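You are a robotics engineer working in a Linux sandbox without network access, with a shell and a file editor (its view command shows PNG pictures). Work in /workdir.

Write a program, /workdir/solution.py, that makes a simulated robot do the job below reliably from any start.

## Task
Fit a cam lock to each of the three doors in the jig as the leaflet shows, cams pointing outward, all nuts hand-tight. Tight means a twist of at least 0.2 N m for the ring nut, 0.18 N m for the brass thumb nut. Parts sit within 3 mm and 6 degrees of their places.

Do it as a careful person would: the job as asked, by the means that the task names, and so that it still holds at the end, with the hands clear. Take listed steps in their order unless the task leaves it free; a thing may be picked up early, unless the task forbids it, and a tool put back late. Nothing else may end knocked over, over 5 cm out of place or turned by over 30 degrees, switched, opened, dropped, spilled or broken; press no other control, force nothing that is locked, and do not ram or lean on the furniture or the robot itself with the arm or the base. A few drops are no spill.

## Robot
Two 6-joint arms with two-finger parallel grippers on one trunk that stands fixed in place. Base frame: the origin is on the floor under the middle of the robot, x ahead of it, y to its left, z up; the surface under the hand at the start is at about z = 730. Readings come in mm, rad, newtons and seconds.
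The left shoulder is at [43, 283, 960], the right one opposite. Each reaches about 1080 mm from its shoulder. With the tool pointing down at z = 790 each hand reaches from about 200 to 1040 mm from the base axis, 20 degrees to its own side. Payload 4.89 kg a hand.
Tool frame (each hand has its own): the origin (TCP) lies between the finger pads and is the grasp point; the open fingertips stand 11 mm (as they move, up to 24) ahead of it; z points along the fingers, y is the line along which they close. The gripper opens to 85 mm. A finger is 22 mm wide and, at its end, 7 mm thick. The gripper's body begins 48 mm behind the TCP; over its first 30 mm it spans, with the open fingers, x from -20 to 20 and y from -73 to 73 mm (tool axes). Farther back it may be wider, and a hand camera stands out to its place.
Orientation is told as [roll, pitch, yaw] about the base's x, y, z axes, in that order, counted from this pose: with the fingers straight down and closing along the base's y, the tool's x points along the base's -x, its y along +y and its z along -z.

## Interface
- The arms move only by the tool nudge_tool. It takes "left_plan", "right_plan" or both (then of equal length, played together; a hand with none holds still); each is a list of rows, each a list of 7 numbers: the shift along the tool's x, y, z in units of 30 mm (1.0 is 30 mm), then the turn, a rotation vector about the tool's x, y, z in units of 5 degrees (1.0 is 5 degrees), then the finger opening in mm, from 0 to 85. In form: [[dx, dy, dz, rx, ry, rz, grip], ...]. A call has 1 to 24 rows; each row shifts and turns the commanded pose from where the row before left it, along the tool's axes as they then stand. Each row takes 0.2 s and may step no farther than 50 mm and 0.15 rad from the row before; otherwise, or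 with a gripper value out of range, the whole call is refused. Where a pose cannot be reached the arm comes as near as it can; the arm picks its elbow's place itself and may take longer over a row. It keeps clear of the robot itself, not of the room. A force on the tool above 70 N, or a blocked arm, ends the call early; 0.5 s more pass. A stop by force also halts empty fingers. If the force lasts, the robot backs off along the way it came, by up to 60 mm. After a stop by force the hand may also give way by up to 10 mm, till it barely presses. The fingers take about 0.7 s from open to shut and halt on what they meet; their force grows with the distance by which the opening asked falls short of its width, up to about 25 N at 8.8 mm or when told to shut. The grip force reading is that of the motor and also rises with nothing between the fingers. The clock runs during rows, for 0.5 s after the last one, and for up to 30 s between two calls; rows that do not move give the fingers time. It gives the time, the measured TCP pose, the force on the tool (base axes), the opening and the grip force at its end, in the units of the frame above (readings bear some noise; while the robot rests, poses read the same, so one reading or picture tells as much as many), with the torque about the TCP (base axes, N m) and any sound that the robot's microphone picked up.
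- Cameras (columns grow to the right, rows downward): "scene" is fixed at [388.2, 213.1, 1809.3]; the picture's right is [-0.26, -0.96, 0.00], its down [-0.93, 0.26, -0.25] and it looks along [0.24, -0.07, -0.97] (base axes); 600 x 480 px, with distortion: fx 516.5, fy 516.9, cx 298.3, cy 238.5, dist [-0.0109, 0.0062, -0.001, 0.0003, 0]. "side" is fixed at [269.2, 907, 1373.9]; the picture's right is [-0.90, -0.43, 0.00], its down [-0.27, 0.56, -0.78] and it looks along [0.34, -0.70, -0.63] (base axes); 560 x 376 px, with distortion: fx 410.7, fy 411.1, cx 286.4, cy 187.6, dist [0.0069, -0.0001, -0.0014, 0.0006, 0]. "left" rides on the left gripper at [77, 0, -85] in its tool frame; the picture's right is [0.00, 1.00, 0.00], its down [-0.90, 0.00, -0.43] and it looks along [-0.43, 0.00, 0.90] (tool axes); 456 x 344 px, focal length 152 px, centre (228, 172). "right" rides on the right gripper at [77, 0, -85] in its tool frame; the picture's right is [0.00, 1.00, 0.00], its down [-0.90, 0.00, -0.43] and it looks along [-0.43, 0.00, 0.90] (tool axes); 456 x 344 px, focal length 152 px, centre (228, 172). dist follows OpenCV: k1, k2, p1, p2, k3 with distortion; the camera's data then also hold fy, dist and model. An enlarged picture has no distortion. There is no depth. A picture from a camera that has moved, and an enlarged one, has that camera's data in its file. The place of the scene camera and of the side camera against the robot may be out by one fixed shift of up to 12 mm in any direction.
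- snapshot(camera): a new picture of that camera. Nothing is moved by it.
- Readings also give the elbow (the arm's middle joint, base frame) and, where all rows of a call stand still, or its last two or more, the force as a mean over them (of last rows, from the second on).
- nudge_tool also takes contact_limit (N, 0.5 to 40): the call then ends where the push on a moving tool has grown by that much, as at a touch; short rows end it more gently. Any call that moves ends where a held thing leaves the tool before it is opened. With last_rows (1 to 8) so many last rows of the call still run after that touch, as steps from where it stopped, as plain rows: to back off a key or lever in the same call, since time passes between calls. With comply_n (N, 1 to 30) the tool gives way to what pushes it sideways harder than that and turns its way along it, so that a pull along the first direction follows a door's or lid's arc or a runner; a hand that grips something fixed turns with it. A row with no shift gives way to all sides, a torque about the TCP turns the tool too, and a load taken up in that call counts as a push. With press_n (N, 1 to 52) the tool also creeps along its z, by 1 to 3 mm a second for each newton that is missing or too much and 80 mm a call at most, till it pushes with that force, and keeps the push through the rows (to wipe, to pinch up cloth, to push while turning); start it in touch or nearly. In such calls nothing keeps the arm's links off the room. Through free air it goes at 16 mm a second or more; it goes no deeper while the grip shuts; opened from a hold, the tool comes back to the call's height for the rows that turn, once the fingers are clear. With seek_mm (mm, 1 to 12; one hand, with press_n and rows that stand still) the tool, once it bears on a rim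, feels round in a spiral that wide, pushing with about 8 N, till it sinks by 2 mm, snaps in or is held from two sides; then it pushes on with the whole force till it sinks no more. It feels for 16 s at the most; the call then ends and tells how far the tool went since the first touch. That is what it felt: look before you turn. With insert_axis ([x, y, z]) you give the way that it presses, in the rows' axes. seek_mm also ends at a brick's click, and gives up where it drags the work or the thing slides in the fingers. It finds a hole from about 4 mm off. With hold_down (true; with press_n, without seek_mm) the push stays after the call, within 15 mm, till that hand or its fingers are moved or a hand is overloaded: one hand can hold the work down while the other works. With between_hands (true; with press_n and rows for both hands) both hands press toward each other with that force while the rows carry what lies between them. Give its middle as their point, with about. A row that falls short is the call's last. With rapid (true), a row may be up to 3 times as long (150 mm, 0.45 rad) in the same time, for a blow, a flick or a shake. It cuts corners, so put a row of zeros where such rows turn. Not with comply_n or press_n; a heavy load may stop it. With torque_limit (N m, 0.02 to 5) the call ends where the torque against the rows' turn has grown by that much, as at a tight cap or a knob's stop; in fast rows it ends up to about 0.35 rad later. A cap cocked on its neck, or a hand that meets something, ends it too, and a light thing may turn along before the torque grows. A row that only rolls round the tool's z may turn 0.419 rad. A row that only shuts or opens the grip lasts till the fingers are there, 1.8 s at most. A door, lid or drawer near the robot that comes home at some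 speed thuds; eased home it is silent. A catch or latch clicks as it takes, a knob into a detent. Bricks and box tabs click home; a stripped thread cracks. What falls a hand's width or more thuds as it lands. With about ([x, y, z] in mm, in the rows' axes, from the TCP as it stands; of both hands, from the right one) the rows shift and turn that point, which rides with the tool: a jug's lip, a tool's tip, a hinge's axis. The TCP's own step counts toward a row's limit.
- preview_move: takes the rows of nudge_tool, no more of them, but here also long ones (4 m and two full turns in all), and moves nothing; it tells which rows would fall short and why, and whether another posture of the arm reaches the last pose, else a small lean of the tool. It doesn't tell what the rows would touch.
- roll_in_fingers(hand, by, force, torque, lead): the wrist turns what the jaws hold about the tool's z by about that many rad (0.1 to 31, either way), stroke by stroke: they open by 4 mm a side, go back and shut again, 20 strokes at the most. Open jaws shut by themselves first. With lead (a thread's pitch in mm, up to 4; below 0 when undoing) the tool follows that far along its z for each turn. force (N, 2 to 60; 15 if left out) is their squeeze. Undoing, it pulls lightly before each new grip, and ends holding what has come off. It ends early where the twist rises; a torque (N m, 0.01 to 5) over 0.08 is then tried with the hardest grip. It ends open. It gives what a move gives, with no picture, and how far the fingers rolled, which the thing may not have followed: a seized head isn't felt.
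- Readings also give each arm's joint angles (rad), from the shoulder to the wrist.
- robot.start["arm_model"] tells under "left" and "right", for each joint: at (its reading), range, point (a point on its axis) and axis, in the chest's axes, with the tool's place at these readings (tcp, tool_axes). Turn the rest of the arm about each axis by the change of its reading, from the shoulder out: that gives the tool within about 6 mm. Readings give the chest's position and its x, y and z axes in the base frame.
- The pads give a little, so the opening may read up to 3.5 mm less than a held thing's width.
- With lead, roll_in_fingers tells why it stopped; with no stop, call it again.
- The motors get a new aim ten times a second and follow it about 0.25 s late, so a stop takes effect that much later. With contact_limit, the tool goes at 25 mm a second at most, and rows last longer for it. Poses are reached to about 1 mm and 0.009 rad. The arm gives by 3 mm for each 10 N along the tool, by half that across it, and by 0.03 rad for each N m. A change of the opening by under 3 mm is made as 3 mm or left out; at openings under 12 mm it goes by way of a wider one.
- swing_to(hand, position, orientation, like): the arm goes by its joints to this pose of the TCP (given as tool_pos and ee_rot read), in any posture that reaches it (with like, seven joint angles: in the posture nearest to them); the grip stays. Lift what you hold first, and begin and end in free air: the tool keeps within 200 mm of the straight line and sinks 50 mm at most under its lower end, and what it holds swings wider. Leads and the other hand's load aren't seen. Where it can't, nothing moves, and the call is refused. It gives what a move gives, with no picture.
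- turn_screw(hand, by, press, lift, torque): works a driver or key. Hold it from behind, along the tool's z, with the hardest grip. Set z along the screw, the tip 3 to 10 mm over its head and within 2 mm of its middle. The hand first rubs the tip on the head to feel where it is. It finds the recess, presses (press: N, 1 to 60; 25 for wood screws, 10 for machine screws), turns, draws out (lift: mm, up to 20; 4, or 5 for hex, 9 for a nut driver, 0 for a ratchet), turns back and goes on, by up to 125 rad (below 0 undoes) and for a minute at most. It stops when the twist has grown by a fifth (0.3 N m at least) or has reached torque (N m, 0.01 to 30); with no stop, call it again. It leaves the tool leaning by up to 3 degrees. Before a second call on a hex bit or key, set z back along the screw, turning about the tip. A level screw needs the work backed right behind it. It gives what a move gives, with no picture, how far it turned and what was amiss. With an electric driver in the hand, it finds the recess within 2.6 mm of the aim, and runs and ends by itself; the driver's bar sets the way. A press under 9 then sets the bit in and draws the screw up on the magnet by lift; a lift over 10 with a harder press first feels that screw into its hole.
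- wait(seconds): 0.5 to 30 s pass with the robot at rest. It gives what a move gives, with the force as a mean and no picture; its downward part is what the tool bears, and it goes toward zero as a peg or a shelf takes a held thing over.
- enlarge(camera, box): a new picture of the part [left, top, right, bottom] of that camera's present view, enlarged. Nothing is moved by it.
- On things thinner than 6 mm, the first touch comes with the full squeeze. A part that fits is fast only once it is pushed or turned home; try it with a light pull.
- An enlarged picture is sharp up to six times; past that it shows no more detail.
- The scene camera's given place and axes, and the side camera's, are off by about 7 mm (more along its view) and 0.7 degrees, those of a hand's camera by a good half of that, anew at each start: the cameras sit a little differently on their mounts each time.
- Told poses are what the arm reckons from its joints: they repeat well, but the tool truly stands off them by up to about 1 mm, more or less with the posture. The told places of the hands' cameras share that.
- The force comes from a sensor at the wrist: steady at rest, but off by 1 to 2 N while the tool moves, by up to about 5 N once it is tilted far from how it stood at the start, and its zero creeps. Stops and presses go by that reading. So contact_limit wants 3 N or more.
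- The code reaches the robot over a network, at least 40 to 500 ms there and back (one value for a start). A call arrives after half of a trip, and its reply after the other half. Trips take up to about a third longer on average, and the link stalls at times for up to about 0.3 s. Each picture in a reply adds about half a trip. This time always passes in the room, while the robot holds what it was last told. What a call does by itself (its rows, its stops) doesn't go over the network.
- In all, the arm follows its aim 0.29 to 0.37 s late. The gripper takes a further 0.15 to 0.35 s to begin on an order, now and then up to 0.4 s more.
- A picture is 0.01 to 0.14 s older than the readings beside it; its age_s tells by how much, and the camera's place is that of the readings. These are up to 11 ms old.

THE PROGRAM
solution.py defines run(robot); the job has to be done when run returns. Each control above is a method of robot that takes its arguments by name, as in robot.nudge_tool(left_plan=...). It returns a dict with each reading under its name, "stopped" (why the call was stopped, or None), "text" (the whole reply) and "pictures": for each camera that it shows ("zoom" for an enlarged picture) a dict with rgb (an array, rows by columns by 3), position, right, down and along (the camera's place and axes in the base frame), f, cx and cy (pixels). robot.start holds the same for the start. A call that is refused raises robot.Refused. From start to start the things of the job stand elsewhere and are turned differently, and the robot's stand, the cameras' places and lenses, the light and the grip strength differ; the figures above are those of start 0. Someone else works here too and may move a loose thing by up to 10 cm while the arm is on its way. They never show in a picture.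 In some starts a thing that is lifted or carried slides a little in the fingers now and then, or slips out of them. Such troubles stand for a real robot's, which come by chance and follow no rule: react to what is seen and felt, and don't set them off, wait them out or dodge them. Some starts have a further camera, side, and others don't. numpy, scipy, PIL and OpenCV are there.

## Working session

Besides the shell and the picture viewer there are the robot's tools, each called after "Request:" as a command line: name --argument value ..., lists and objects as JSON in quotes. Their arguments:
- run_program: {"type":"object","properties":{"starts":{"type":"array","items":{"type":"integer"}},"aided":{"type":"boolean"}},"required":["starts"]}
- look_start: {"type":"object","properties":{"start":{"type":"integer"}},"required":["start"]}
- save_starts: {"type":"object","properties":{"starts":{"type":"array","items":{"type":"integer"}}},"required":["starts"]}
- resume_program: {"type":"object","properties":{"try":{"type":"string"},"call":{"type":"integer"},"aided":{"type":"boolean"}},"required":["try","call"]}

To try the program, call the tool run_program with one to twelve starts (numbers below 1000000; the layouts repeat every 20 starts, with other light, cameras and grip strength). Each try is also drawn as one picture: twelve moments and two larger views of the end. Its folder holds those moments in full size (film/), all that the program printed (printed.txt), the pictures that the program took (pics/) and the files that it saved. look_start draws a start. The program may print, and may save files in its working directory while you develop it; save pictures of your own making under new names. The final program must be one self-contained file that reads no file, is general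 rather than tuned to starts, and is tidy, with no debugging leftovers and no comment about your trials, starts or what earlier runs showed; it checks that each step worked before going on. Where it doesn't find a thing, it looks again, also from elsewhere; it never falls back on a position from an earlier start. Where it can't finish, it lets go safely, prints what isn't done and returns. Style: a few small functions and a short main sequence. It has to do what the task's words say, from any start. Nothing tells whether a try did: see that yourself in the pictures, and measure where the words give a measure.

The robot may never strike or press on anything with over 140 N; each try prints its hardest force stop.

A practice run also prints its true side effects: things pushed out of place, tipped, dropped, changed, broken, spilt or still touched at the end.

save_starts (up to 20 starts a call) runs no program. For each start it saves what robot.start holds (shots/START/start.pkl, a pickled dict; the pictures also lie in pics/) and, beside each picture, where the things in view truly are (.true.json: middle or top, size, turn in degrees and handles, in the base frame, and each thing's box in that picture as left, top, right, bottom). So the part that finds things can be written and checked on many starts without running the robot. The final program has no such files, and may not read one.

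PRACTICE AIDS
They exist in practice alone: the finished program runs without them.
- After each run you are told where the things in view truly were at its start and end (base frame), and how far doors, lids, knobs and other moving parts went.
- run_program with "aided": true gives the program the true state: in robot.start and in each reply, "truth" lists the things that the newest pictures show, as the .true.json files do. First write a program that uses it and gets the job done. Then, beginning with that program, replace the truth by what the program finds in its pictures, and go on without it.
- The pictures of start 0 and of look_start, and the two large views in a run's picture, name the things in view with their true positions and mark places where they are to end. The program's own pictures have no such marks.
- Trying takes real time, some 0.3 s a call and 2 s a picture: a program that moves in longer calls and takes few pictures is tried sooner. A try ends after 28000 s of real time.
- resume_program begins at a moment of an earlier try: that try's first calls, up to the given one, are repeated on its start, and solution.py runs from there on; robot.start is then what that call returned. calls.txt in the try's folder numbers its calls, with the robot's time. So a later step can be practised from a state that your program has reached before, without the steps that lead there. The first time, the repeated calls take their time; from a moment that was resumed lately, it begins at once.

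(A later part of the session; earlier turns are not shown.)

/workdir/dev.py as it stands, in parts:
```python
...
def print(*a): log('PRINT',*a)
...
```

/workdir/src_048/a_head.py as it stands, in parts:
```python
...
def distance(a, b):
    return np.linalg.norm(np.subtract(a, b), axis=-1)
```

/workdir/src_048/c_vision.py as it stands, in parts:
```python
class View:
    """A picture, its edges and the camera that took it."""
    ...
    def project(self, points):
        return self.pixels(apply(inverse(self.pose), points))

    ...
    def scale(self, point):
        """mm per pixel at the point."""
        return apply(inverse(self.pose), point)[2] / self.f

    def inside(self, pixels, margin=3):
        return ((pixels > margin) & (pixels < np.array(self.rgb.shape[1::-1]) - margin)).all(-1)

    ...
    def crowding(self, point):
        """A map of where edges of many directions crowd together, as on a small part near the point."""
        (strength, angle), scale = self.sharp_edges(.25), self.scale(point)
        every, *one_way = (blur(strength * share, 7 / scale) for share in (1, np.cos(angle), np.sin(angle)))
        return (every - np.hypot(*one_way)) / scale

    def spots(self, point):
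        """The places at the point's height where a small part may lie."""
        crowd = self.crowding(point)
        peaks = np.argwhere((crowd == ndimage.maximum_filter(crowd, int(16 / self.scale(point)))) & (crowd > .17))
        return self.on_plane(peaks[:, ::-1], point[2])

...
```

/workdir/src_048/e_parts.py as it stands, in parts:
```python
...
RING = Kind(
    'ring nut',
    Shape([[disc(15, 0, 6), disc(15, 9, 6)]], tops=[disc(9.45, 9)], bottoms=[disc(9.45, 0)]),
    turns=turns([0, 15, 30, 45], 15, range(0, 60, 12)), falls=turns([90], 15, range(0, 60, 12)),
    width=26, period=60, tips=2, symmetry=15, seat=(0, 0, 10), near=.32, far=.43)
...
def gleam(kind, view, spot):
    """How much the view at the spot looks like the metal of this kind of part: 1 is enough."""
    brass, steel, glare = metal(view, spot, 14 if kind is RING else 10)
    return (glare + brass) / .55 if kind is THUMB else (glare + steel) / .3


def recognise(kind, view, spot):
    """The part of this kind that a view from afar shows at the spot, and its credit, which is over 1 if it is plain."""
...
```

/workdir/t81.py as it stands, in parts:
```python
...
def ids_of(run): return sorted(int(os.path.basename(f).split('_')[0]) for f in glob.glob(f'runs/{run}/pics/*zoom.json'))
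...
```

View /workdir/tmp/m.png

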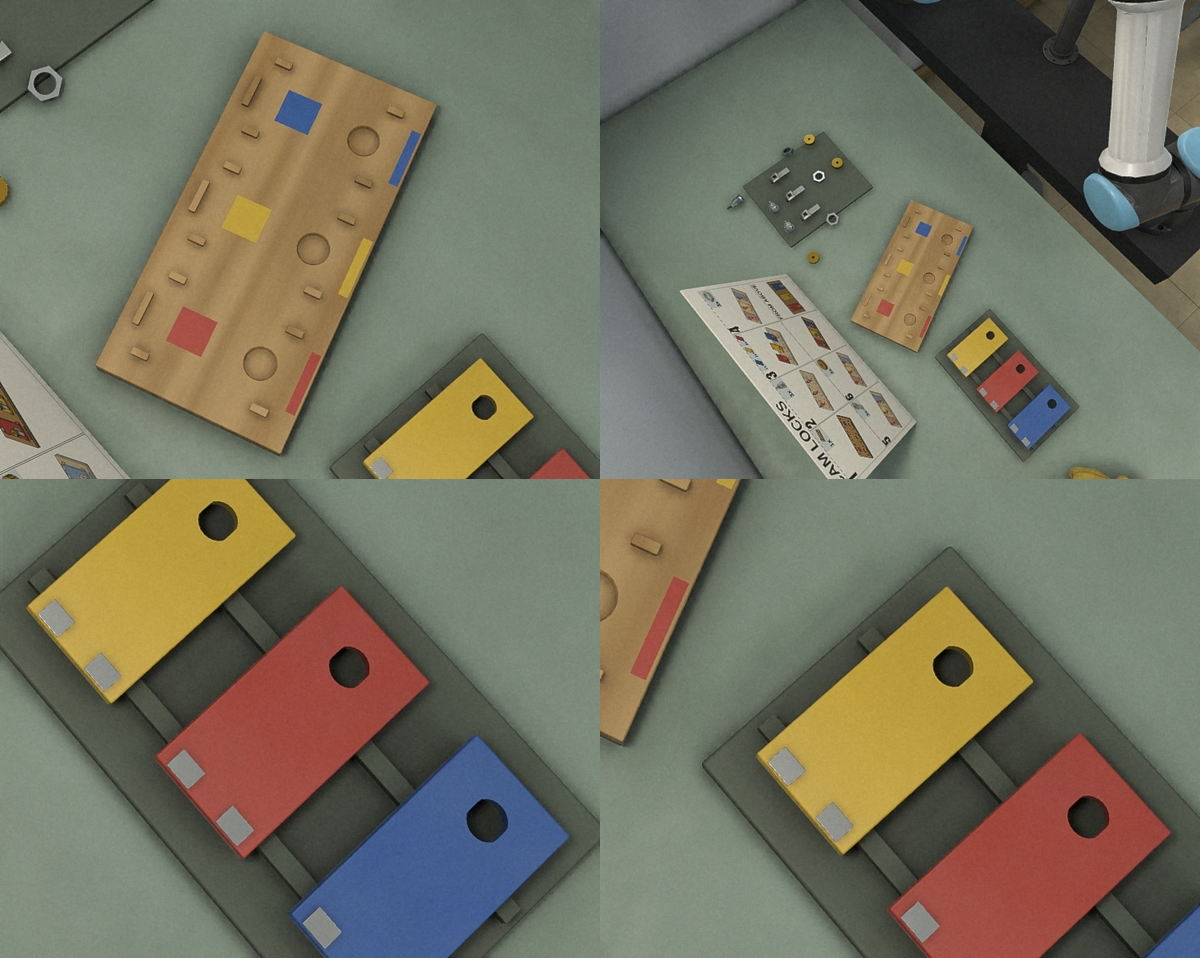

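View /workdir/tmp/m2.png

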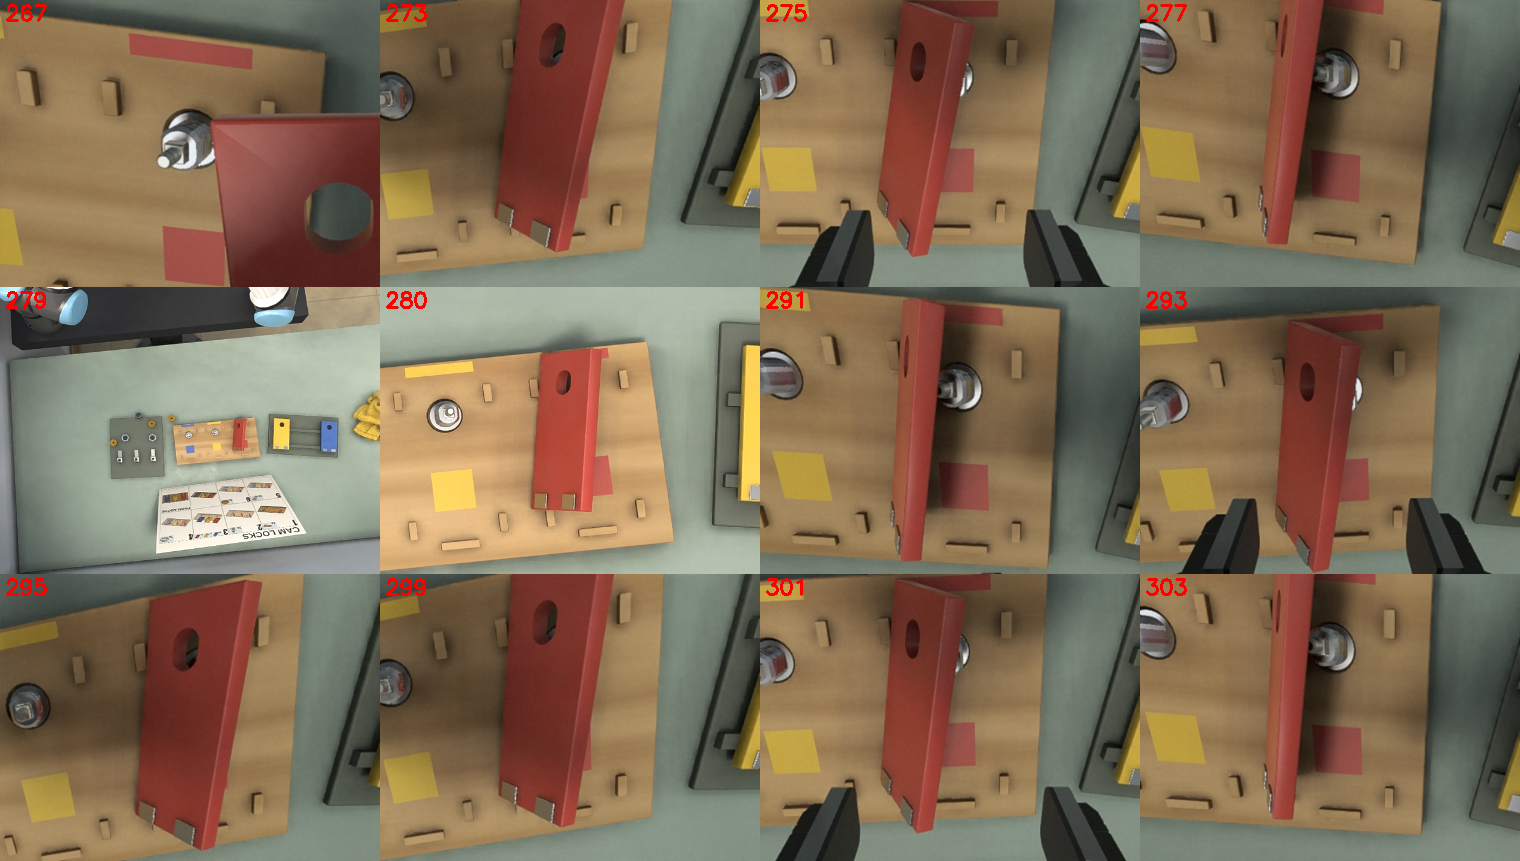

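```bash
cd /workdir; cat > t87.py <<'E'
from t81 import *
run='048_start248'; P=np.array([595,-236,740.]); ims=[]
for i in [i for i in ids_of(run) if 72<=i<=80 or i in (170,171,188,189,190,169,182,183)]:
    v=View(pic(run,i),Cam('x'))
    if not v.inside(v.project(P),40) or v.scale(P)>.7: continue
    c=v.crowding(P); u=v.project(P); r=int(25/v.scale(P)); x,y=u.astype(int)
    S=[s for s in v.spots(np.array([0,0,745.])) if distance(s[:2],P[:2])<25]
    print(i,'scale %.2f floor %.1f'%(v.scale(P),v.floor),'crowd max',c[max(y-r,0):y+r,max(x-r,0):x+r].max().round(3),[(s.round(),round(gleam(RING,v,s),2),round(recognise(RING,v,s)[1],2)) for s in S], 'at truth',round(gleam(RING,v,P),2),round(recognise(RING,v,P+[0,0,5])[1],2))
    ims.append(cv2.resize(cv2.getRectSubPix(v.rgb,(4*r,3*r),tuple(map(float,u))),(380,287)))
while len(ims)%4: ims.append(ims[0]*0)
cv2.imwrite('tmp/m.png',np.vstack([np.hstack(ims[i:i+4]) for i in range(0,len(ims),4)])[...,::-1])
E
OMP_NUM_THREADS=1 python3 t87.py
```

```text
73 scale 0.56 floor 2.7 crowd max 0.278 [(array([ 595., -236.,  745.]), np.float64(3.33), np.float64(1.15)), (array([ 617., -238.,  745.]), np.float64(3.33), np.float64(1.15))] at truth 3.33 1.15
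77 scale 0.56 floor 2.6 crowd max 0.288 [(array([ 595., -236.,  745.]), np.float64(3.33), np.float64(1.16)), (array([ 618., -238.,  745.]), np.float64(3.33), np.float64(1.16))] at truth 3.33 1.16
79 scale 0.54 floor 2.5 crowd max 0.283 [(array([ 595., -236.,  745.]), np.float64(3.33), np.float64(1.2)), (array([ 617., -238.,  745.]), np.float64(3.33), np.float64(1.2))] at truth 3.33 1.2
```

View /workdir/tmp/m.png

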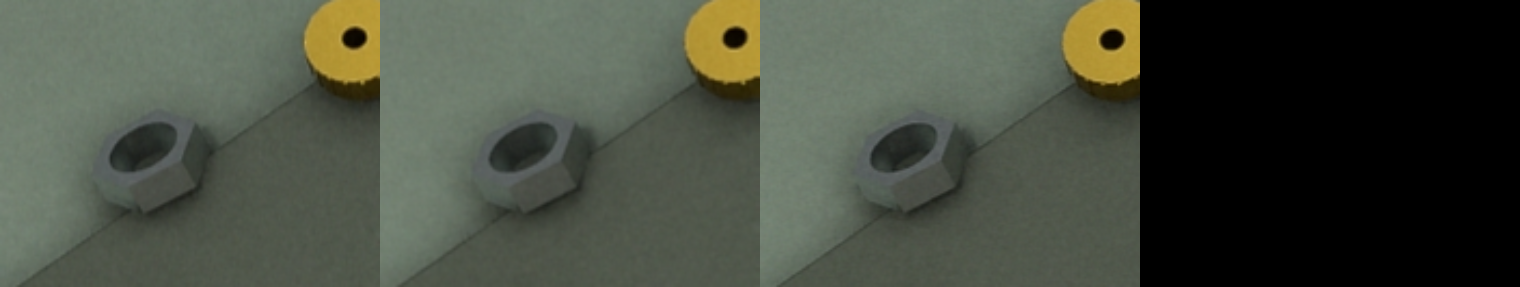

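```bash
cd /workdir && md5sum solution.py tmp/solution_048.py && wc -l solution.py src/*.py && cat src/f_bench.py
```

```text
275732467e40e12ae5f14b7086177ed3  solution.py
275732467e40e12ae5f14b7086177ed3  tmp/solution_048.py
  1665 solution.py
    91 src/a_head.py
    39 src/b_cam.py
   287 src/c_vision.py
   168 src/d_arm.py
   167 src/e_parts.py
   360 src/f_bench.py
   209 src/g_grasp.py
   131 src/h_fit.py
    97 src/h_nuts.py
   116 src/i_main.py
  3330 total


# ---------------------------------------------------------------- the bench

class Relief:
    """The height of what stands on the bench, on a grid of 1 mm."""

    CORNER = np.array([100, -800])

    def __init__(self, table):
        self.heights = np.full((1200, 1800), table, np.float32)
        self.heights[BACK_WALL - self.CORNER[0]:] = self.heights[:, :SIDE_WALL - self.CORNER[1]] = table + 500

    def add(self, points):
        cells = points[:, :2] - self.CORNER
        low = np.maximum(np.floor(cells.min(0)).astype(int), 0)
        patch = self.heights[low[0]:int(cells[:, 0].max()) + 2, low[1]:int(cells[:, 1].max()) + 2]
        mask = np.zeros(patch.shape, np.uint8)
        cv2.fillConvexPoly(mask, cv2.convexHull(np.rint((cells - low)[:, ::-1]).astype(np.int32)), 1)
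        np.maximum(patch, mask * points[:, 2].max(), out=patch, casting='unsafe')

    def widened(self, margin):
        wider = copy.copy(self)
        wider.heights = cv2.dilate(self.heights, cv2.getStructuringElement(cv2.MORPH_ELLIPSE, (2 * margin + 1,) * 2))
        return wider

    def at(self, points):
        cells = np.clip(np.rint(points[..., :2] - self.CORNER).astype(int), 0, np.array(self.heights.shape) - 1)
        return self.heights[cells[..., 0], cells[..., 1]]

    def clearance(self, points):
        return (points[:, 2] - self.at(points)).min()


class Bench:
    """The two arms, and what is known of the things on the bench."""

    def __init__(self, robot):
        self.robot, self.scene = robot, Camera(robot, 'scene')
        self.arms = [Arm(robot, 'right'), Arm(robot, 'left')]
        self.working = None     # the arm that is over the bench
        self.table = 730.
        self.jig, self.hues = None, None
        self.leaflet = None     # the planes of the room that it takes
        self.fixtures = []      # outlines of the leaflet, the doors' rack, the mat and the cams' rails
        self.loose, self.fitted = [], [{} for _ in STATIONS]
        self.doubtful = []      # finds that need a close look, each with its credit
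        self.refuted = []       # parts that a close look did not bear out
        self.awkward = []       # places where a part could not be gripped
        self.bumps = []         # outlines of the fingertips where they met something unknown

    def seat(self, kind, station):
        return self.jig @ shift(STATIONS[station], -36, 0) @ shift(*kind.seat)

    def parts(self):
        return self.loose + [part for stack in self.fitted for part in stack.values()]

    def hiding(self, part, point=None, within=70):
        """The planes of the other parts near this one, or near a point."""
        point = part.middle if part else point
        return [planes for other in self.parts() if other is not part and distance(other.middle, point) < within
                for planes in other.planes]

    def plateau(self, pose, outline, height):
        """The outline at this pose, laid level at this height over the bench."""
        return apply(pose, outline) * [1, 1, 0] + (self.table + height) * UP

    def relief(self, margin=0, without=None):
        """The relief of all that is known, but for one part, widened by a margin."""
        relief = Relief(self.table)
        blocks = [apply(self.jig, corners) for corners in JIG_BLOCKS] if self.jig is not None else []
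        solids = [apply(part.pose, corners) + margin * UP
                  for part in self.parts() if part is not without for corners in part.kind.shape.corners]
        for points in self.fixtures + self.bumps + blocks + solids:
            relief.add(points)
        return relief.widened(margin)

    # -------- getting about

    def spare_height(self, arm, poses, relief):
        """By how much the hand and its load clear the tallest parts and all else that is known, at these poses."""
        spare = np.inf
        for pose in poses:
            points = arm.body(pose, round(max(arm.width, arm.grip)) + 2, 16)
            if arm.part:
                points = np.vstack([points, apply(pose @ arm.held, arm.part.kind.shape.points)])
            spare = min(spare, relief.clearance(points) - 5, points[:, 2].min() - self.table - 66)
        return spare

    def route(self, arm, start, goal, relief):
        """The corners of the lowest clear way up, across and down to goal; none if the arm is too short for it."""
        for height in min(start[2, 3], goal[2, 3]) + np.arange(0, 330, 8):
            tops = [shift(z=max(height - pose[2, 3], 0)) @ pose for pose in (start, goal)]
            across = [tops[0]] + arm.path(*tops, 20)
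            if max(map(arm.stretch, across)) > max(816, arm.stretch(start)):
                break
            if self.spare_height(arm, across, relief) >= 0:
                return [top for top, end in zip(tops, (start, goal)) if top[2, 3] > end[2, 3]] + [goal]
        return []

    def travel(self, arm, goal):
        """Go to goal over all that stands between, or else round it with the arm drawn in."""
        start, relief = arm.tool, self.relief(8)
        for stops in [start, goal], [start, *(arm.drawn_in(pose, self.table + 220) for pose in (start, goal)), goal]:
            legs = [self.route(arm, *leg, relief) for leg in zip(stops, stops[1:])]
            if all(legs):
                return arm.go(*itertools.chain(*legs))
        raise Failed('there is no clear way')

    def nearest(self, point):
        return min(self.arms, key=lambda arm: arm.effort(point))

    def use(self, arm):
        """Clear the bench for this arm, or for the scene camera if it is None."""
        if self.working not in (arm, None):
            self.travel(self.working, self.working.parking)
        self.working = arm

    def close_views(self, arm, point, radius, roll=0., offsets=((45, 70), (-10, 0), (45, -70))):
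        """Views of the point from several sides, with the last joint as near to roll as the room allows."""
        self.use(arm)
        relief, choices = self.relief(8), []
        for trial in [roll, *np.arange(-160, 161, 40) * DEG]:
            poses = [arm.over(point, (*offset, 45 + radius), roll=trial) for offset in offsets]
            lifts = [max(-self.spare_height(arm, [pose], relief), 0) for pose in poses]
            poses = [shift(z=lift + .1) @ pose for lift, pose in zip(lifts, poses)]
            choices.append((sum(not arm.reaches(pose) for pose in poses), max(lifts) / 30 + abs(trial - roll), poses))
        poses = [pose for pose in min(choices, key=lambda choice: choice[:2])[2] if arm.reaches(pose)]
        if len(poses) < 2:
            raise Failed('cannot get a look')
        if distance(poses[-1][:3, 3], arm.tool[:3, 3]) < distance(poses[0][:3, 3], arm.tool[:3, 3]):
            poses.reverse()
        views = []
        for pose in poses:
            self.travel(arm, pose)
            views.append(arm.camera.look(point, radius))
            views[-1].blinds += arm.part.kind.shape.planes(arm.tool @ arm.held) if arm.part else []
        return views

    # -------- finding things

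    def get_bearings(self):
        """Find the jig and what stands about, and make the three cameras agree."""
        for arm in self.arms:
            arm.go(shift(z=max(1000 - arm.tool[2, 3], 0)) @ arm.tool, arm.parking)
        overview = self.scene.look(np.array([650, 150, self.table]), 2000)
        if not any(self.find_jig(view) for view in itertools.chain([overview], map(self.look_out, self.arms))):
            raise Failed('the jig was not found')
        self.find_leaflet(overview)
        self.jig = mean_pose([self.calibrate(arm) for arm in self.arms])
        self.table = self.jig[2, 3] - 20
        self.calibrate_scene()
        self.find_leaflet(overview)
        self.survey()
        rack = [self.plateau(part.pose, oblong(120, 170, 0), min(part.pose[2, 3] - self.table, 16))
                for part in self.loose if part.kind is DOOR]
        rails = [self.plateau(part.pose, oblong(8, 54, 0, y=-12), 15) for part in self.loose if part.kind is CAM]
        self.fixtures += rack + rails + self.find_mat()

    def look_out(self, arm):
        """A wide view of the bench from a hand."""
        self.use(arm)
        self.travel(arm, arm.hand(np.array([520, 100 + 80 * arm.sign, self.table + 300])))
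        return arm.camera.look(np.array([650, 150, self.table]), 2000)

    def find_jig(self, overview):
        """Note the jig and the colours of its stations, if the view shows it. Tells whether it did."""
        woods = [(area, middle) for area, middle in overview.blobs(42, 21, .2, self.table + 20)
                 if area > 9000 and 350 < middle[0] < 950]
        for _, middle in sorted(woods, key=lambda blob: abs(blob[0] - 48000)):
            view = overview.camera.look(middle, 190)
            pose, backing = sight_jig(view, level(range(0, 360, 2)), middle)
            if backing > .38:
                patches = [view.colours_at(apply(pose, [x, 22, 0]), 10)[0] for x in STATIONS]
                self.jig, self.hues = pose, [np.median(wrap(hues - 120, 360) + 120) for hues in patches]
                return True
        return False

    def calibrate_scene(self):
        """Correct the scene camera's told pose by a view of the jig's marks."""
        self.use(None)
        middle = apply(self.jig, JIG.middle)
        view = self.scene.look(middle, 190)
        seen, backing = sight_jig(view, frame(0 * UP, UP, self.jig[:3, 0]) @ level(range(-3, 4)), middle)
        if backing > .38:
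            start = shift(*(self.jig - seen)[:3, 3] @ view.told[:3, :3])
            x = align(JIG, [view], lambda x: [inverse(view.told @ start @ shift(*x[:3]) @ turn(*x[3:])) @ self.jig],
                      (9, 9, 9, .012, .012, .012), (5, 4, 3, 2, 1, .7))
            self.scene.fix = start @ shift(*x[:3]) @ turn(*x[3:])

    def find_leaflet(self, overview):
        """Note the leaflet, which leans behind the jig, as a thing to keep clear of."""
        leaning = [turn(z=side * DEG) @ turn(x=58 * DEG) for side in range(-116, -63, 2)]
        centre = np.array([self.jig[0, 3] + 270, self.jig[1, 3], self.table + 126])
        guesses = search(LEAFLET, [overview], leaning, centre, (120, 120, 0), 5.)
        pose, _ = best_fit(LEAFLET, [overview], guesses, reach=4,
                           spread=(30, 30, 1, .01, .01, .1), reaches=(20, 15, 10, 8, 6, 4), axes=np.eye(4))
        self.fixtures = [apply(pose, oblong(436, 4, 2, y=y)) for y in range(0, 303, 3)]
        corners = np.vstack(self.fixtures)
        self.leaflet = ConvexHull(np.vstack([corners, corners * [1, 1, 0]])).equations - [0, 0, 0, 12]

    def on_leaflet(self, view, point):
        """Whether the view shows the leaflet, with its drawings of the parts, in place of the point."""
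        return hidden(point[None], view.pose[:3, 3], self.leaflet)[0]

    def find_mat(self):
        """The outline of the mat under the small parts, in a list that is empty if it is not seen."""
        small = [part.middle[:2] for part in self.loose if part.kind is not DOOR]
        if not small:
            return []
        self.use(None)
        centre = np.r_[np.median(small, 0), self.table + 8]
        views = [self.scene.look(centre, 200)]
        guesses = search(MAT, views, level(range(0, 180, 2)), centre, (90, 90, 0), 2.)
        pose, backing = best_fit(MAT, views, guesses, reach=2,
                                 spread=(5, 5, .01, .001, .001, .05), reaches=(5, 4, 3, 2))
        return [self.plateau(pose, oblong(240, 200, 0), 8)] if backing > .28 else []

    def calibrate(self, arm):
        """Correct a hand camera's told pose by views of the jig's marks. Gives the jig's pose."""
        self.use(arm)
        near = min((apply(self.jig, [x, -20, 0]) for x in STATIONS), key=lambda point: distance(point, arm.shoulder))
        middle, across = (2 * near + self.jig[:3, 3]) / 3, arm.wrist(near, -UP)[2]
        self.travel(arm, arm.over(near, (0, 0, 180)))
        views = [arm.camera.look(middle, 130)]
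        guesses = search(JIG, views, [frame(0 * UP, UP, self.jig[:3, 0]) @ spin for spin in level(range(-3, 4))],
                         apply(self.jig, JIG.middle), (44, 44, 0), 2.)
        rough, _ = best_fit(JIG, views, guesses, reach=1.5, spread=(9, 9, 9, .001, .001, .05), reaches=(5, 4, 3, 2))
        for roll, lean, aside in ((140, 0, 80), (140, 0, -80), (70, .55, 0), (30, -.55, 0), (0, 0, -80), (0, 0, 80),
                                  (-30, .55, 0), (-70, -.55, 0), (-140, 0, 80), (-140, 0, -80)):
            pose = arm.over(near, (20, aside, 105), lean * across - UP, roll * DEG)
            if arm.reaches(pose) and self.relief(8).clearance(arm.body(pose, 85, 85)) > 10:
                self.travel(arm, pose)
                views.append(arm.camera.look(near, 85))

        def poses(x):
            return shift(*x[:3]) @ turn(*x[3:6]), rough @ shift(*x[6:9]) @ turn(z=x[9])

        def seen(x):
            fix, jig = poses(x)
            return [inverse(view.told @ fix) @ jig for view in views]
        x = align(JIG, views, seen, (5, 5, 5, .01, .01, .01, 9, 9, 9, .03), (12, 10, 8, 7, 6, 5, 4, 3, *NEAR))
        arm.camera.fix, jig = poses(x)
        if support(JIG, views, jig) < .4:
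            raise Failed(f'the {arm.side} camera does not agree with itself')
        return jig

    def find_doors(self, view):
        """Note the missing doors that the view shows, plainly or as doubtful finds."""
        for hue in self.hues:
            blobs = [blob for blob in view.blobs(hue, 7, .4, self.table + 26) if 2500 < blob[0] < 11000]
            for _, middle in sorted(blobs, key=lambda blob: abs(blob[0] - 6500)):
                if all(part.hue != hue for part in self.parts()) and not self.on_leaflet(view, middle):
                    close = view.camera.look(middle, 110)
                    guesses = search(DOOR.shape, [close], DOOR.turns, middle - 5 * UP, (36, 36, 0), 2.)
                    pose, backing = best_fit(DOOR.shape, [close], guesses, reach=1, spread=(4, 4, .1, .01, .01, .1),
                                             reaches=(4, 3, 2, 1), axes=np.eye(4))
                    if backing > DOOR.far:
                        self.adopt(Part(DOOR, pose, hue))
                    else:
                        self.doubtful.append((1 + backing, Part(DOOR, shift(z=14) @ pose, hue)))

    def inspect(self, arm, part):
        """Measure a loose part and its close neighbours with a hand camera. Gives the views."""
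        neighbours = [other for other in self.loose if other is not part and DOOR not in (part.kind, other.kind)
                      and distance(other.points, part.middle).min() < 38]
        self.refuted.append(part)
        views = self.close_views(arm, part.middle, part.kind.shape.radius + (32 if neighbours else 18))
        for thing in [part] + neighbours:
            centre = thing.middle - np.ptp(thing.points[:, 2]) / 6 * UP
            found = locate(thing.kind, views, centre, (21, 21, 16), self.hiding(thing) if thing is not part else ())
            if found and not any(other.doubles(found) for stack in self.fitted for other in stack.values()):
                thing.pose = found.pose
            elif thing is part:
                self.loose.remove(part)
                raise Failed(f'the {part.kind.name} is not where it was seen')
            elif distance(thing.middle[:2], part.middle[:2]) < 30:      # a piece of the part was taken for it
                self.loose.remove(thing)
        self.refuted.pop()
        self.loose = [other for other in self.loose if other is part or not part.doubles(other)]
        return views

    def missing(self):
        """The kinds of which not all three parts are known."""
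        counts = collections.Counter(part.kind for part in self.parts())
        return [kind for kind in (DOOR, THUMB, RING, CAM, BARREL) if counts[kind] < 3]

    def adopt(self, part):
        """Note a loose part if such a one is missing and no other is in its place. Tells whether it did."""
        rivals = [other for other in self.parts() if distance(part.middle, other.middle) < 18 or part.doubles(other)]
        if rivals or part.kind not in self.missing() or self.nearest(part.middle).effort(part.middle) > 830:
            return False
        self.loose.append(part)
        return True

    def scan(self, camera, tile):
        """Note the missing small parts that one tile shows, plainly or as doubtful finds."""
        view, relief, around = camera.look(tile, 130), self.relief(), self.relief(8)
        brass = [middle for area, middle in view.blobs(50, 20, .5, tile[2]) if 250 < area < 1000]
        for kind in [kind for kind in self.missing() if kind is not DOOR]:
            small = [part for part in self.parts() if part.kind is not DOOR and distance(part.middle, tile) < 200]
            for part in small:
                view.erase(part.points)
            found = [(*recognise(kind, view, spot), spot) for spot in [*view.spots(tile), *brass]
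                     if np.abs(spot - tile).max() < 80 and around.at(spot) < self.table + 70
                     and not self.on_leaflet(view, spot)
                     and all(distance(spot[:2], part.points[:, :2]).min() > 6 for part in small)]
            for part, credit, spot in sorted(found, key=lambda fit: -fit[1]):
                if credit > .6:
                    ground = max(np.median(relief.at(part.points)), self.table + 8)
                    ray = part.middle - view.pose[:3, 3]
                    part.pose = shift(*ray / ray[2] * (ground - part.points[:, 2].min())) @ part.pose
                    misses = sum(gone.kind is kind and distance(part.middle, gone.middle) < 22 for gone in self.refuted)
                    wary = (any(gone.kind is kind for gone in self.refuted)
                            or any(other.kind is kind and more > max(credit, 1.2) for more, other in self.doubtful))
                    if credit > (1.4 if wary else 1) and not misses and around.at(spot) < self.table + 19:
                        self.adopt(part)
                    else:
                        self.doubtful.append((credit * .8 ** misses, part))

    def verify(self):
        """Take a close look at the likeliest doubtful finds, as long as parts of their kind are missing."""
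        finds, self.doubtful, vain = self.doubtful, [], []
        for _, part in sorted(finds, key=lambda find: -find[0]):
            tried = any(other.kind is part.kind and distance(other.middle, part.middle) < 15 for other in vain)
            if len(vain) < 8 and not tried and self.adopt(part):
                try:
                    self.inspect(self.nearest(part.middle), part)
                except Failed:
                    self.loose = [other for other in self.loose if other is not part]
                    vain.append(part)

    def sweep(self, tiles):
        """Look over the tiles with the hand cameras, as long as a part is missing."""
        for tile in tiles:
            arm = self.nearest(tile)
            lookout = arm.over(tile, (0, 0, 160))
            if self.missing() and arm.reaches(lookout) and self.spare_height(arm, [lookout], self.relief(8)) > 0:
                self.use(arm)
                self.travel(arm, lookout)
                self.find_doors(arm.camera.look(tile, 300))
                self.scan(arm.camera, tile)

    def survey(self, known=()):
        """Find the loose parts with the scene camera, and any that are still missing with the hand cameras."""
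        self.use(None)
        self.loose, self.doubtful = list(known), []
        self.find_doors(self.scene.look(self.jig[:3, 3], 2000))
        tiles = np.array(list(itertools.product(range(400, 1000, 150), range(-420, 700, 150), [self.table + 15])))
        tiles = sorted(tiles, key=lambda tile: distance(tile[:2], [650, self.jig[1, 3] - 270]))
        for tile in tiles:
            if set(self.missing()) - {DOOR}:
                self.scan(self.scene, tile)
        self.verify()
        self.sweep(tiles[::-1] if DOOR in self.missing() else tiles)
        self.verify()
        for part in [part for part in self.loose if part.kind is not DOOR]:
            if self.missing() and part in self.loose:       # a missing part may have been taken for this one
                with contextlib.suppress(Failed):
                    self.inspect(self.nearest(part.middle), part)
```

```bash
cd /workdir && cat src/e_parts.py && cat t65.py t81.py t87.py t78.py
```

```text
# ---------------------------------------------------------------- the things of the job

def turns(tilts, step, spins=(0,)):
    """Turns that tip the z axis by these angles to all sides, step apart, each with these spins (degrees)."""
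    return [turn(*heading(side) * tip * DEG) @ turn(z=spin * DEG) for tip in tilts for spin in spins
            for side in np.linspace(0, 2 * np.pi, int(360 * np.sin(tip * DEG) / step) + 1, endpoint=False)]


def level(spins):
    return turns([0], 1, spins)


@dataclass(eq=False)
class Kind:
    """A kind of part. Its frame lies in its foot, with z up and x across the faces by which it is gripped."""
    name: str
    shape: Shape
    turns: list         # the ways in which it usually lies
    falls: list         # further ways after a fall, counted from the heading of the likeliest usual one
    width: float        # between the gripped faces
    period: int         # degrees between equal grips about its axis
    tips: float         # height of the fingertips over its foot
    symmetry: int       # degrees between the ways in which it fits its seat
    seat: tuple         # its place in the frame of a pocket
    near: float         # the least support in close views
    far: float          # the least support in a view from afar


BARREL = Kind(
    'lock barrel',
    Shape([[disc(9, 0), disc(11.5, 2), disc(11.5, 4)],                                  # flange
           [disc(9, 4, flat=8), disc(9, 23.5, flat=8), disc(7.5, 25, flat=6.5)],        # thread with two flats
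           [oblong(7.5, 7.5, 25), oblong(7.5, 7.5, 32)],                                # square
           [disc(2.9, 32, 16), disc(2.9, 42.5, 16), disc(2, 44, 16)]]),                 # stud
    turns=level(range(0, 180, 15)) + turns([18, 35, 52, 67, 83, 98], 9), falls=[],
    width=16, period=180, tips=7, symmetry=180, seat=(0, 0, -4), near=.22, far=.28)
DOOR = Kind(
    'door',
    Shape([[oblong(58, 120, 0), oblong(58, 120, 10)]], tops=[disc(9.35, 10, flat=8.35) - [0, 36, 0]], spacing=2.),
    turns=level(range(0, 360, 4)), falls=turns([10, 20, 30], 10, (0, 180)),
    width=58, period=180, tips=2, symmetry=360, seat=(0, 36, 0), near=.35, far=.3)
RING = Kind(
    'ring nut',
    Shape([[disc(15, 0, 6), disc(15, 9, 6)]], tops=[disc(9.45, 9)], bottoms=[disc(9.45, 0)]),
    turns=turns([0, 15, 30, 45], 15, range(0, 60, 12)), falls=turns([90], 15, range(0, 60, 12)),
    width=26, period=60, tips=2, symmetry=15, seat=(0, 0, 10), near=.32, far=.43)
CAM = Kind(
    'cam',
    Shape([rounded(20, 20, 8, 2.1), rounded(14, 30, 3, 1, y=-23)],
          tops=[oblong(8.6, 8.6, 8), oblong(12.6, 27, 3.01, y=-23.8)],
          bottoms=[oblong(8.6, 8.6, 0), oblong(12.6, 27, -.01, y=-23.8)]),
    turns=level(range(0, 360, 6)),
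    falls=DOOR.falls + [spin @ turn(y=roll * DEG) for spin in level([-6, 0, 6, 174, 180, 186])
                        for roll in (90, 180, 270)],
    width=20, period=180, tips=.5, symmetry=360, seat=(0, 0, 21), near=.34, far=.43)
THUMB = Kind(
    'thumb nut',
    Shape([[disc(13, 3), disc(13, 12)]], tops=[disc(3.3, 12, 16)], bottoms=[disc(3.3, 0, 16)]),
    turns=turns(range(0, 91, 15), 15), falls=turns(range(90, 181, 15), 15),
    width=26, period=45, tips=2.5, symmetry=15, seat=(0, 0, 29), near=.32, far=.37)

STATIONS = (-100., 0., 100.)        # along the jig's x; its -y is outward
JIG = Shape([], tops=[line for x in STATIONS for line in (oblong(30, 30, .5, x, 22), oblong(50, 8, .5, x, -72),
                                                          disc(13.2, 0) + [x, -36, 0])], spacing=2.)
JIG_BLOCKS = ([oblong(310, 156, 0)] + [oblong(28, 7, 5, x, 64) for x in STATIONS]
              + [oblong(6, 14, 5, x + a, b) for x in STATIONS for a in (-33, 33) for b in (-50, 50)])
MAT = Shape([], tops=[oblong(240, 200, 0)], spacing=4.)
LEAFLET = Shape([], tops=[oblong(420, 297, 0, y=148.5)], spacing=6.)


@dataclass(eq=False)
class Part:
    """One part on the bench."""
    kind: Kind
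    pose: np.ndarray
    hue: float = None       # of a door

    @property
    def middle(self):
        return apply(self.pose, self.kind.shape.middle)

    @property
    def points(self):
        return apply(self.pose, self.kind.shape.points)

    @property
    def planes(self):
        return self.kind.shape.planes(self.pose)

    def doubles(self, other):
        """Whether both stand for the same thing."""
        same_place = distance(self.middle[:2], other.middle[:2]) < 17
        return other.kind is self.kind and (same_place or self.kind is DOOR and other.hue == self.hue)


def best_fit(shape, views, guesses, others=(), reach=.4, **how):
    """The best of the refined guesses, and its support."""
    poses = [refine(shape, views, guess, others=others, **how) for guess in guesses]
    return max(((pose, support(shape, views, pose, others, reach)) for pose in poses), key=lambda fit: fit[1])


def sight_jig(view, turns, middle):
    """The jig's rough pose in one view, and its support."""
    return best_fit(JIG, [view], search(JIG, [view], turns, middle, (50, 50, 0), 2.), reach=2,
                    spread=(5, 5, .01, .001, .001, .1), reaches=(5, 4, 3, 2))


def locate(kind, views, centre, extent, others=()):
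    """The part of this kind that close views show near centre, or None."""
    cell = 2. if kind is DOOR else 1.4
    guesses = search(kind.shape, views, kind.turns, centre, extent, cell, 8)
    if kind.falls:
        guesses += search(kind.shape, views, turn(z=yaw(guesses[0])) @ kind.falls, centre, extent, cell, 3)
    pose, backing = best_fit(kind.shape, views, guesses, others, reaches=(2 * cell, 1.5 * cell, *CLOSE))
    if kind is BARREL:
        if tilt(pose) < 12 * DEG:       # it may well stand quite upright
            upright = frame(apply(pose, kind.shape.middle), UP, pose[:3, 0]) @ shift(*-kind.shape.middle)
            pose, _ = best_fit(kind.shape, views, [pose, upright], others)
        pose, backing = best_fit(kind.shape, views, pose @ level(range(0, 180, 30)), others, reaches=CLOSE)
    part = Part(kind, pose)
    gleams = [gleam(kind, view, part.middle) for view in views if view.inside(view.project(part.middle))]
    return part if backing > kind.near and (kind is DOOR or sum(gleams) >= len(gleams)) else None


def metal(view, spot, radius):
    """How much of the view near the spot has the colour of brass, of steel, and of glare on either."""
    hues, saturations, brightness = view.colours_at(spot, radius)
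    brass = (np.abs(hues - 50) < 20) & (saturations > .5)
    return np.sum([brass, saturations < .3, brightness > .85], 1) / max(len(hues), 1)


def gleam(kind, view, spot):
    """How much the view at the spot looks like the metal of this kind of part: 1 is enough."""
    brass, steel, glare = metal(view, spot, 14 if kind is RING else 10)
    return (glare + brass) / .55 if kind is THUMB else (glare + steel) / .3


def recognise(kind, view, spot):
    """The part of this kind that a view from afar shows at the spot, and its credit, which is over 1 if it is plain."""
    if gleam(kind, view, spot) < 1:
        return None, 0.
    ways = level([0]) if kind is THUMB and metal(view, spot, 10)[0] < .3 else kind.turns
    extent, crowd, fits = .9 * kind.shape.radius, view.crowding(spot), []
    for guess in search(kind.shape, [view], ways, spot, (extent, extent, 0), count=12 if kind is BARREL else 6):
        pose, backing = best_fit(kind.shape, [view], [guess], reach=.6,
                                 spread=(3, 3, 3, .1, .1, .3), reaches=(2.5, 2, 1.5, 1, .7))
        if kind is BARREL:
            axis = view.project(apply(pose, np.outer([5, 15, 25, 35], UP)))
            backing = np.sqrt(backing * np.clip(ndimage.map_coordinates(crowd, axis.T[::-1], order=1), 0, .45).mean())
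        if kind is THUMB:       # not on something yellow
            backing *= min(1.35 - metal(view, spot, 30)[0], 1)
        fits.append((Part(kind, pose), backing / kind.far))
    return max(fits, key=lambda fit: fit[1])


def square_turn(view, pose):
    """By how much a barrel's square is turned from this pose: the turn at which its top edges are crispest."""
    grey, eye = blur(view.rgb.mean(2), .8), unit(view.pose[:2, 3] - pose[:2, 3])
    strips = np.stack(np.meshgrid(np.arange(3.2, 4.8, .05), np.arange(-2.9, 2.9, .1), 32, indexing='ij'), -1)

    def crispness(side):
        pixels = np.moveaxis(view.project(apply(side, strips)), -1, 0)
        return (np.diff(ndimage.map_coordinates(grey, pixels[::-1], order=1).mean(1), axis=0) ** 2).sum()
    sides = [side for side in pose @ level(range(0, 360, 90)) if side[:2, 0] @ eye > .25]
    return max(np.arange(-8, 8, .25) * DEG, key=lambda angle: sum(crispness(side @ turn(z=angle)) for side in sides))
# replay the scene survey of a plain run from its saved pictures
from vw import *
import json,os
np.set_printoptions(precision=2,suppress=True,linewidth=200)
def pic(run,n):
    d=json.load(open(f'runs/{run}/pics/{n:03d}_zoom.json')); d['rgb']=cv2.imread(f'runs/{run}/pics/{n:03d}_zoom.png')[...,::-1].copy(); return d
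class R:
    def __init__(s,run,start,ids):
        s.start=pickle.load(open(f'shots/{start}/start.pkl','rb')); s.P=[pic(run,n) for n in ids if os.path.exists(f'runs/{run}/pics/{n:03d}_zoom.json')]
        s.P=[p for p in s.P if p['position'][2]>1500]
    def enlarge(s,camera,box):
        c=s.start['pictures']['scene']; z=600/(box[2]-box[0])
        want=np.array([c['f']*z,(c['cx']-box[0])*z,(c['cy']-box[1])*z])
        p=min(s.P,key=lambda p:np.abs(np.array([(300-p['cx'])/p['f']-(300-want[1])/want[0],(240-p['cy'])/p['f']-(240-want[2])/want[0],.3*np.log(p['f']/want[0])])).sum())
        return {'pictures':{'zoom':p}}
def make():
    r=R('033_start213',213,range(0,102)); b=Bench(r); b.use=lambda a:None
    ov=b.scene.look(np.array([650,150,730]),2000); print(b.find_jig(ov),b.jig[:3,3],yaw(b.jig)/DEG,b.hues)
    b.jig=shift(644,214,750)@turn(z=-86*DEG); b.calibrate_scene(); b.find_leaflet(ov); print(b.fixtures[0].round(),b.fixtures[-1].round())
    return b,ov
if __name__=='__main__':
    b,ov=make()
    doubtful=b.find_doors(b.scene.look(b.jig[:3,3],2000)); print([(p.middle,p.hue) for p in b.loose],[(c,p.middle) for c,p in doubtful])
    tiles=np.array(list(itertools.product(range(400,1000,150),range(-420,700,150),[b.table+15])))
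    for tile in sorted(tiles,key=lambda t:distance(t[:2],[650,b.jig[1,3]-270])):
        n=len(b.loose); D=b.scan(b.scene,tile)
        print(tile,[(p.kind.name,p.middle.round(),round(tilt(p.pose)/DEG)) for p in b.loose[n:]],[(p.kind.name[0],round(c,2),p.middle[:2].round()) for c,p in D])
from t78 import *
def ids_of(run): return sorted(int(os.path.basename(f).split('_')[0]) for f in glob.glob(f'runs/{run}/pics/*zoom.json'))
def calib(run,lo,hi,J):
    cam=Cam('h'); views=[View(pic(run,i),cam) for i in ids_of(run) if lo<=i<=hi]
    def poses(x): return shift(*x[:3]) @ turn(*x[3:6]), J @ shift(*x[6:9]) @ turn(z=x[9])
    def seen(x):
        fix,jig=poses(x); return [inverse(v.told@fix)@jig for v in views]
    x=align(JIG,views,seen,(5,5,5,.01,.01,.01,9,9,9,.03),(12,10,8,7,6,5,4,3,*NEAR)); cam.fix,jig=poses(x)
    print(len(views),x.round(3),jig[:3,3],support(JIG,views,jig)); return cam,jig
if __name__=='__main__':
    run='045_start247'; J=shift(717,210,750)@turn(z=-90*DEG)
    (R_,j1),(L_,j2)=calib(run,8,33,J),calib(run,39,64,J); jig=mean_pose([j1,j2])
    for n,st,cam in ((115,0,L_),(174,1,L_),(183,1,L_),(192,1,L_),(267,2,R_),(275,2,R_),(284,2,R_),(292,2,R_),(309,2,L_),(336,2,L_)):
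        seat=jig@shift(STATIONS[st],-36,-4); views=[View(pic(run,i),cam) for i in trio(run,n)]
        p=locate(BARREL,views,apply(seat,BARREL.shape.middle)+6*UP,(8,8,12))
        q,b=best_fit(BARREL.shape,views,[seat])
        f=lambda T:'%s t%.1f y%.1f'%((inverse(seat)@T)[:3,3].round(1),tilt(inverse(seat)@T)/DEG,wrap(yaw(inverse(seat)@T)/DEG,180))
        print(n,p and f(p.pose),p and round(support(BARREL.shape,views,p.pose),2),'| from seat',f(q),round(b,2))
from t81 import *
run='048_start248'; P=np.array([595,-236,740.]); ims=[]
for i in [i for i in ids_of(run) if 72<=i<=80 or i in (170,171,188,189,190,169,182,183)]:
    v=View(pic(run,i),Cam('x'))
    if not v.inside(v.project(P),40) or v.scale(P)>.7: continue
    c=v.crowding(P); u=v.project(P); r=int(25/v.scale(P)); x,y=u.astype(int)
    S=[s for s in v.spots(np.array([0,0,745.])) if distance(s[:2],P[:2])<25]
    print(i,'scale %.2f floor %.1f'%(v.scale(P),v.floor),'crowd max',c[max(y-r,0):y+r,max(x-r,0):x+r].max().round(3),[(s.round(),round(gleam(RING,v,s),2),round(recognise(RING,v,s)[1],2)) for s in S], 'at truth',round(gleam(RING,v,P),2),round(recognise(RING,v,P+[0,0,5])[1],2))
    ims.append(cv2.resize(cv2.getRectSubPix(v.rgb,(4*r,3*r),tuple(map(float,u))),(380,287)))
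while len(ims)%4: ims.append(ims[0]*0)
cv2.imwrite('tmp/m.png',np.vstack([np.hstack(ims[i:i+4]) for i in range(0,len(ims),4)])[...,::-1])
from t65 import *
import os
def trio(run,n):
    ids=sorted(int(os.path.basename(f).split('_')[0]) for f in glob.glob(f'runs/{run}/pics/*zoom.json')); k=ids.index(n); return ids[k:k+3]
def look(run,n,kind,c,ext,count=3):
    ids=trio(run,n)[:count]; views=[View(pic(run,i),Cam('left')) for i in ids]; cell=2. if kind is DOOR else 1.4
    guesses=search(kind.shape,views,kind.turns,np.array(c,float),ext,cell,8)
    if kind.falls: guesses += search(kind.shape, views, turn(z=yaw(guesses[0])) @ kind.falls, np.array(c,float), ext, cell, 3)
    fits=sorted((best_fit(kind.shape,views,[g],reaches=(2*cell,1.5*cell,*CLOSE)) for g in guesses),key=lambda f:-f[1])
    p=Part(kind,fits[0][0]); print(run,ids,kind.name,p.middle,'t%.0f y%.0f'%(tilt(p.pose)/DEG,yaw(p.pose)/DEG),np.array([f[1] for f in fits[:3]]),np.array([gleam(kind,v,p.middle) for v in views]))
    return [cv2.resize(draw(v,kind.shape,p.pose),(380,287)) for v in views]
if __name__=='__main__':
    ims=look('038_start233',710,CAM,(601,112,781),(8,8,12))+look('038_start233',718,CAM,(601,112,781),(8,8,12))[:1]
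    ims+=look('038_start234',767,CAM,(589,122,781),(8,8,12))+look('038_start234',775,CAM,(589,122,781),(8,8,12))[:1]
    ims+=look('038_start230',332,DOOR,(744,306,750),(21,21,16))+look('038_start230',395,DOOR,(744,306,750),(21,21,16))[:1]
    ims+=look('038_start229',292,BARREL,(653,71,768),(8,8,8),2)+look('038_start229',330,BARREL,(653,71,768),(8,8,8),2)
    cv2.imwrite('tmp/m.png',np.vstack([np.hstack(ims[i:i+4]) for i in range(0,16,4)])[...,::-1])
```

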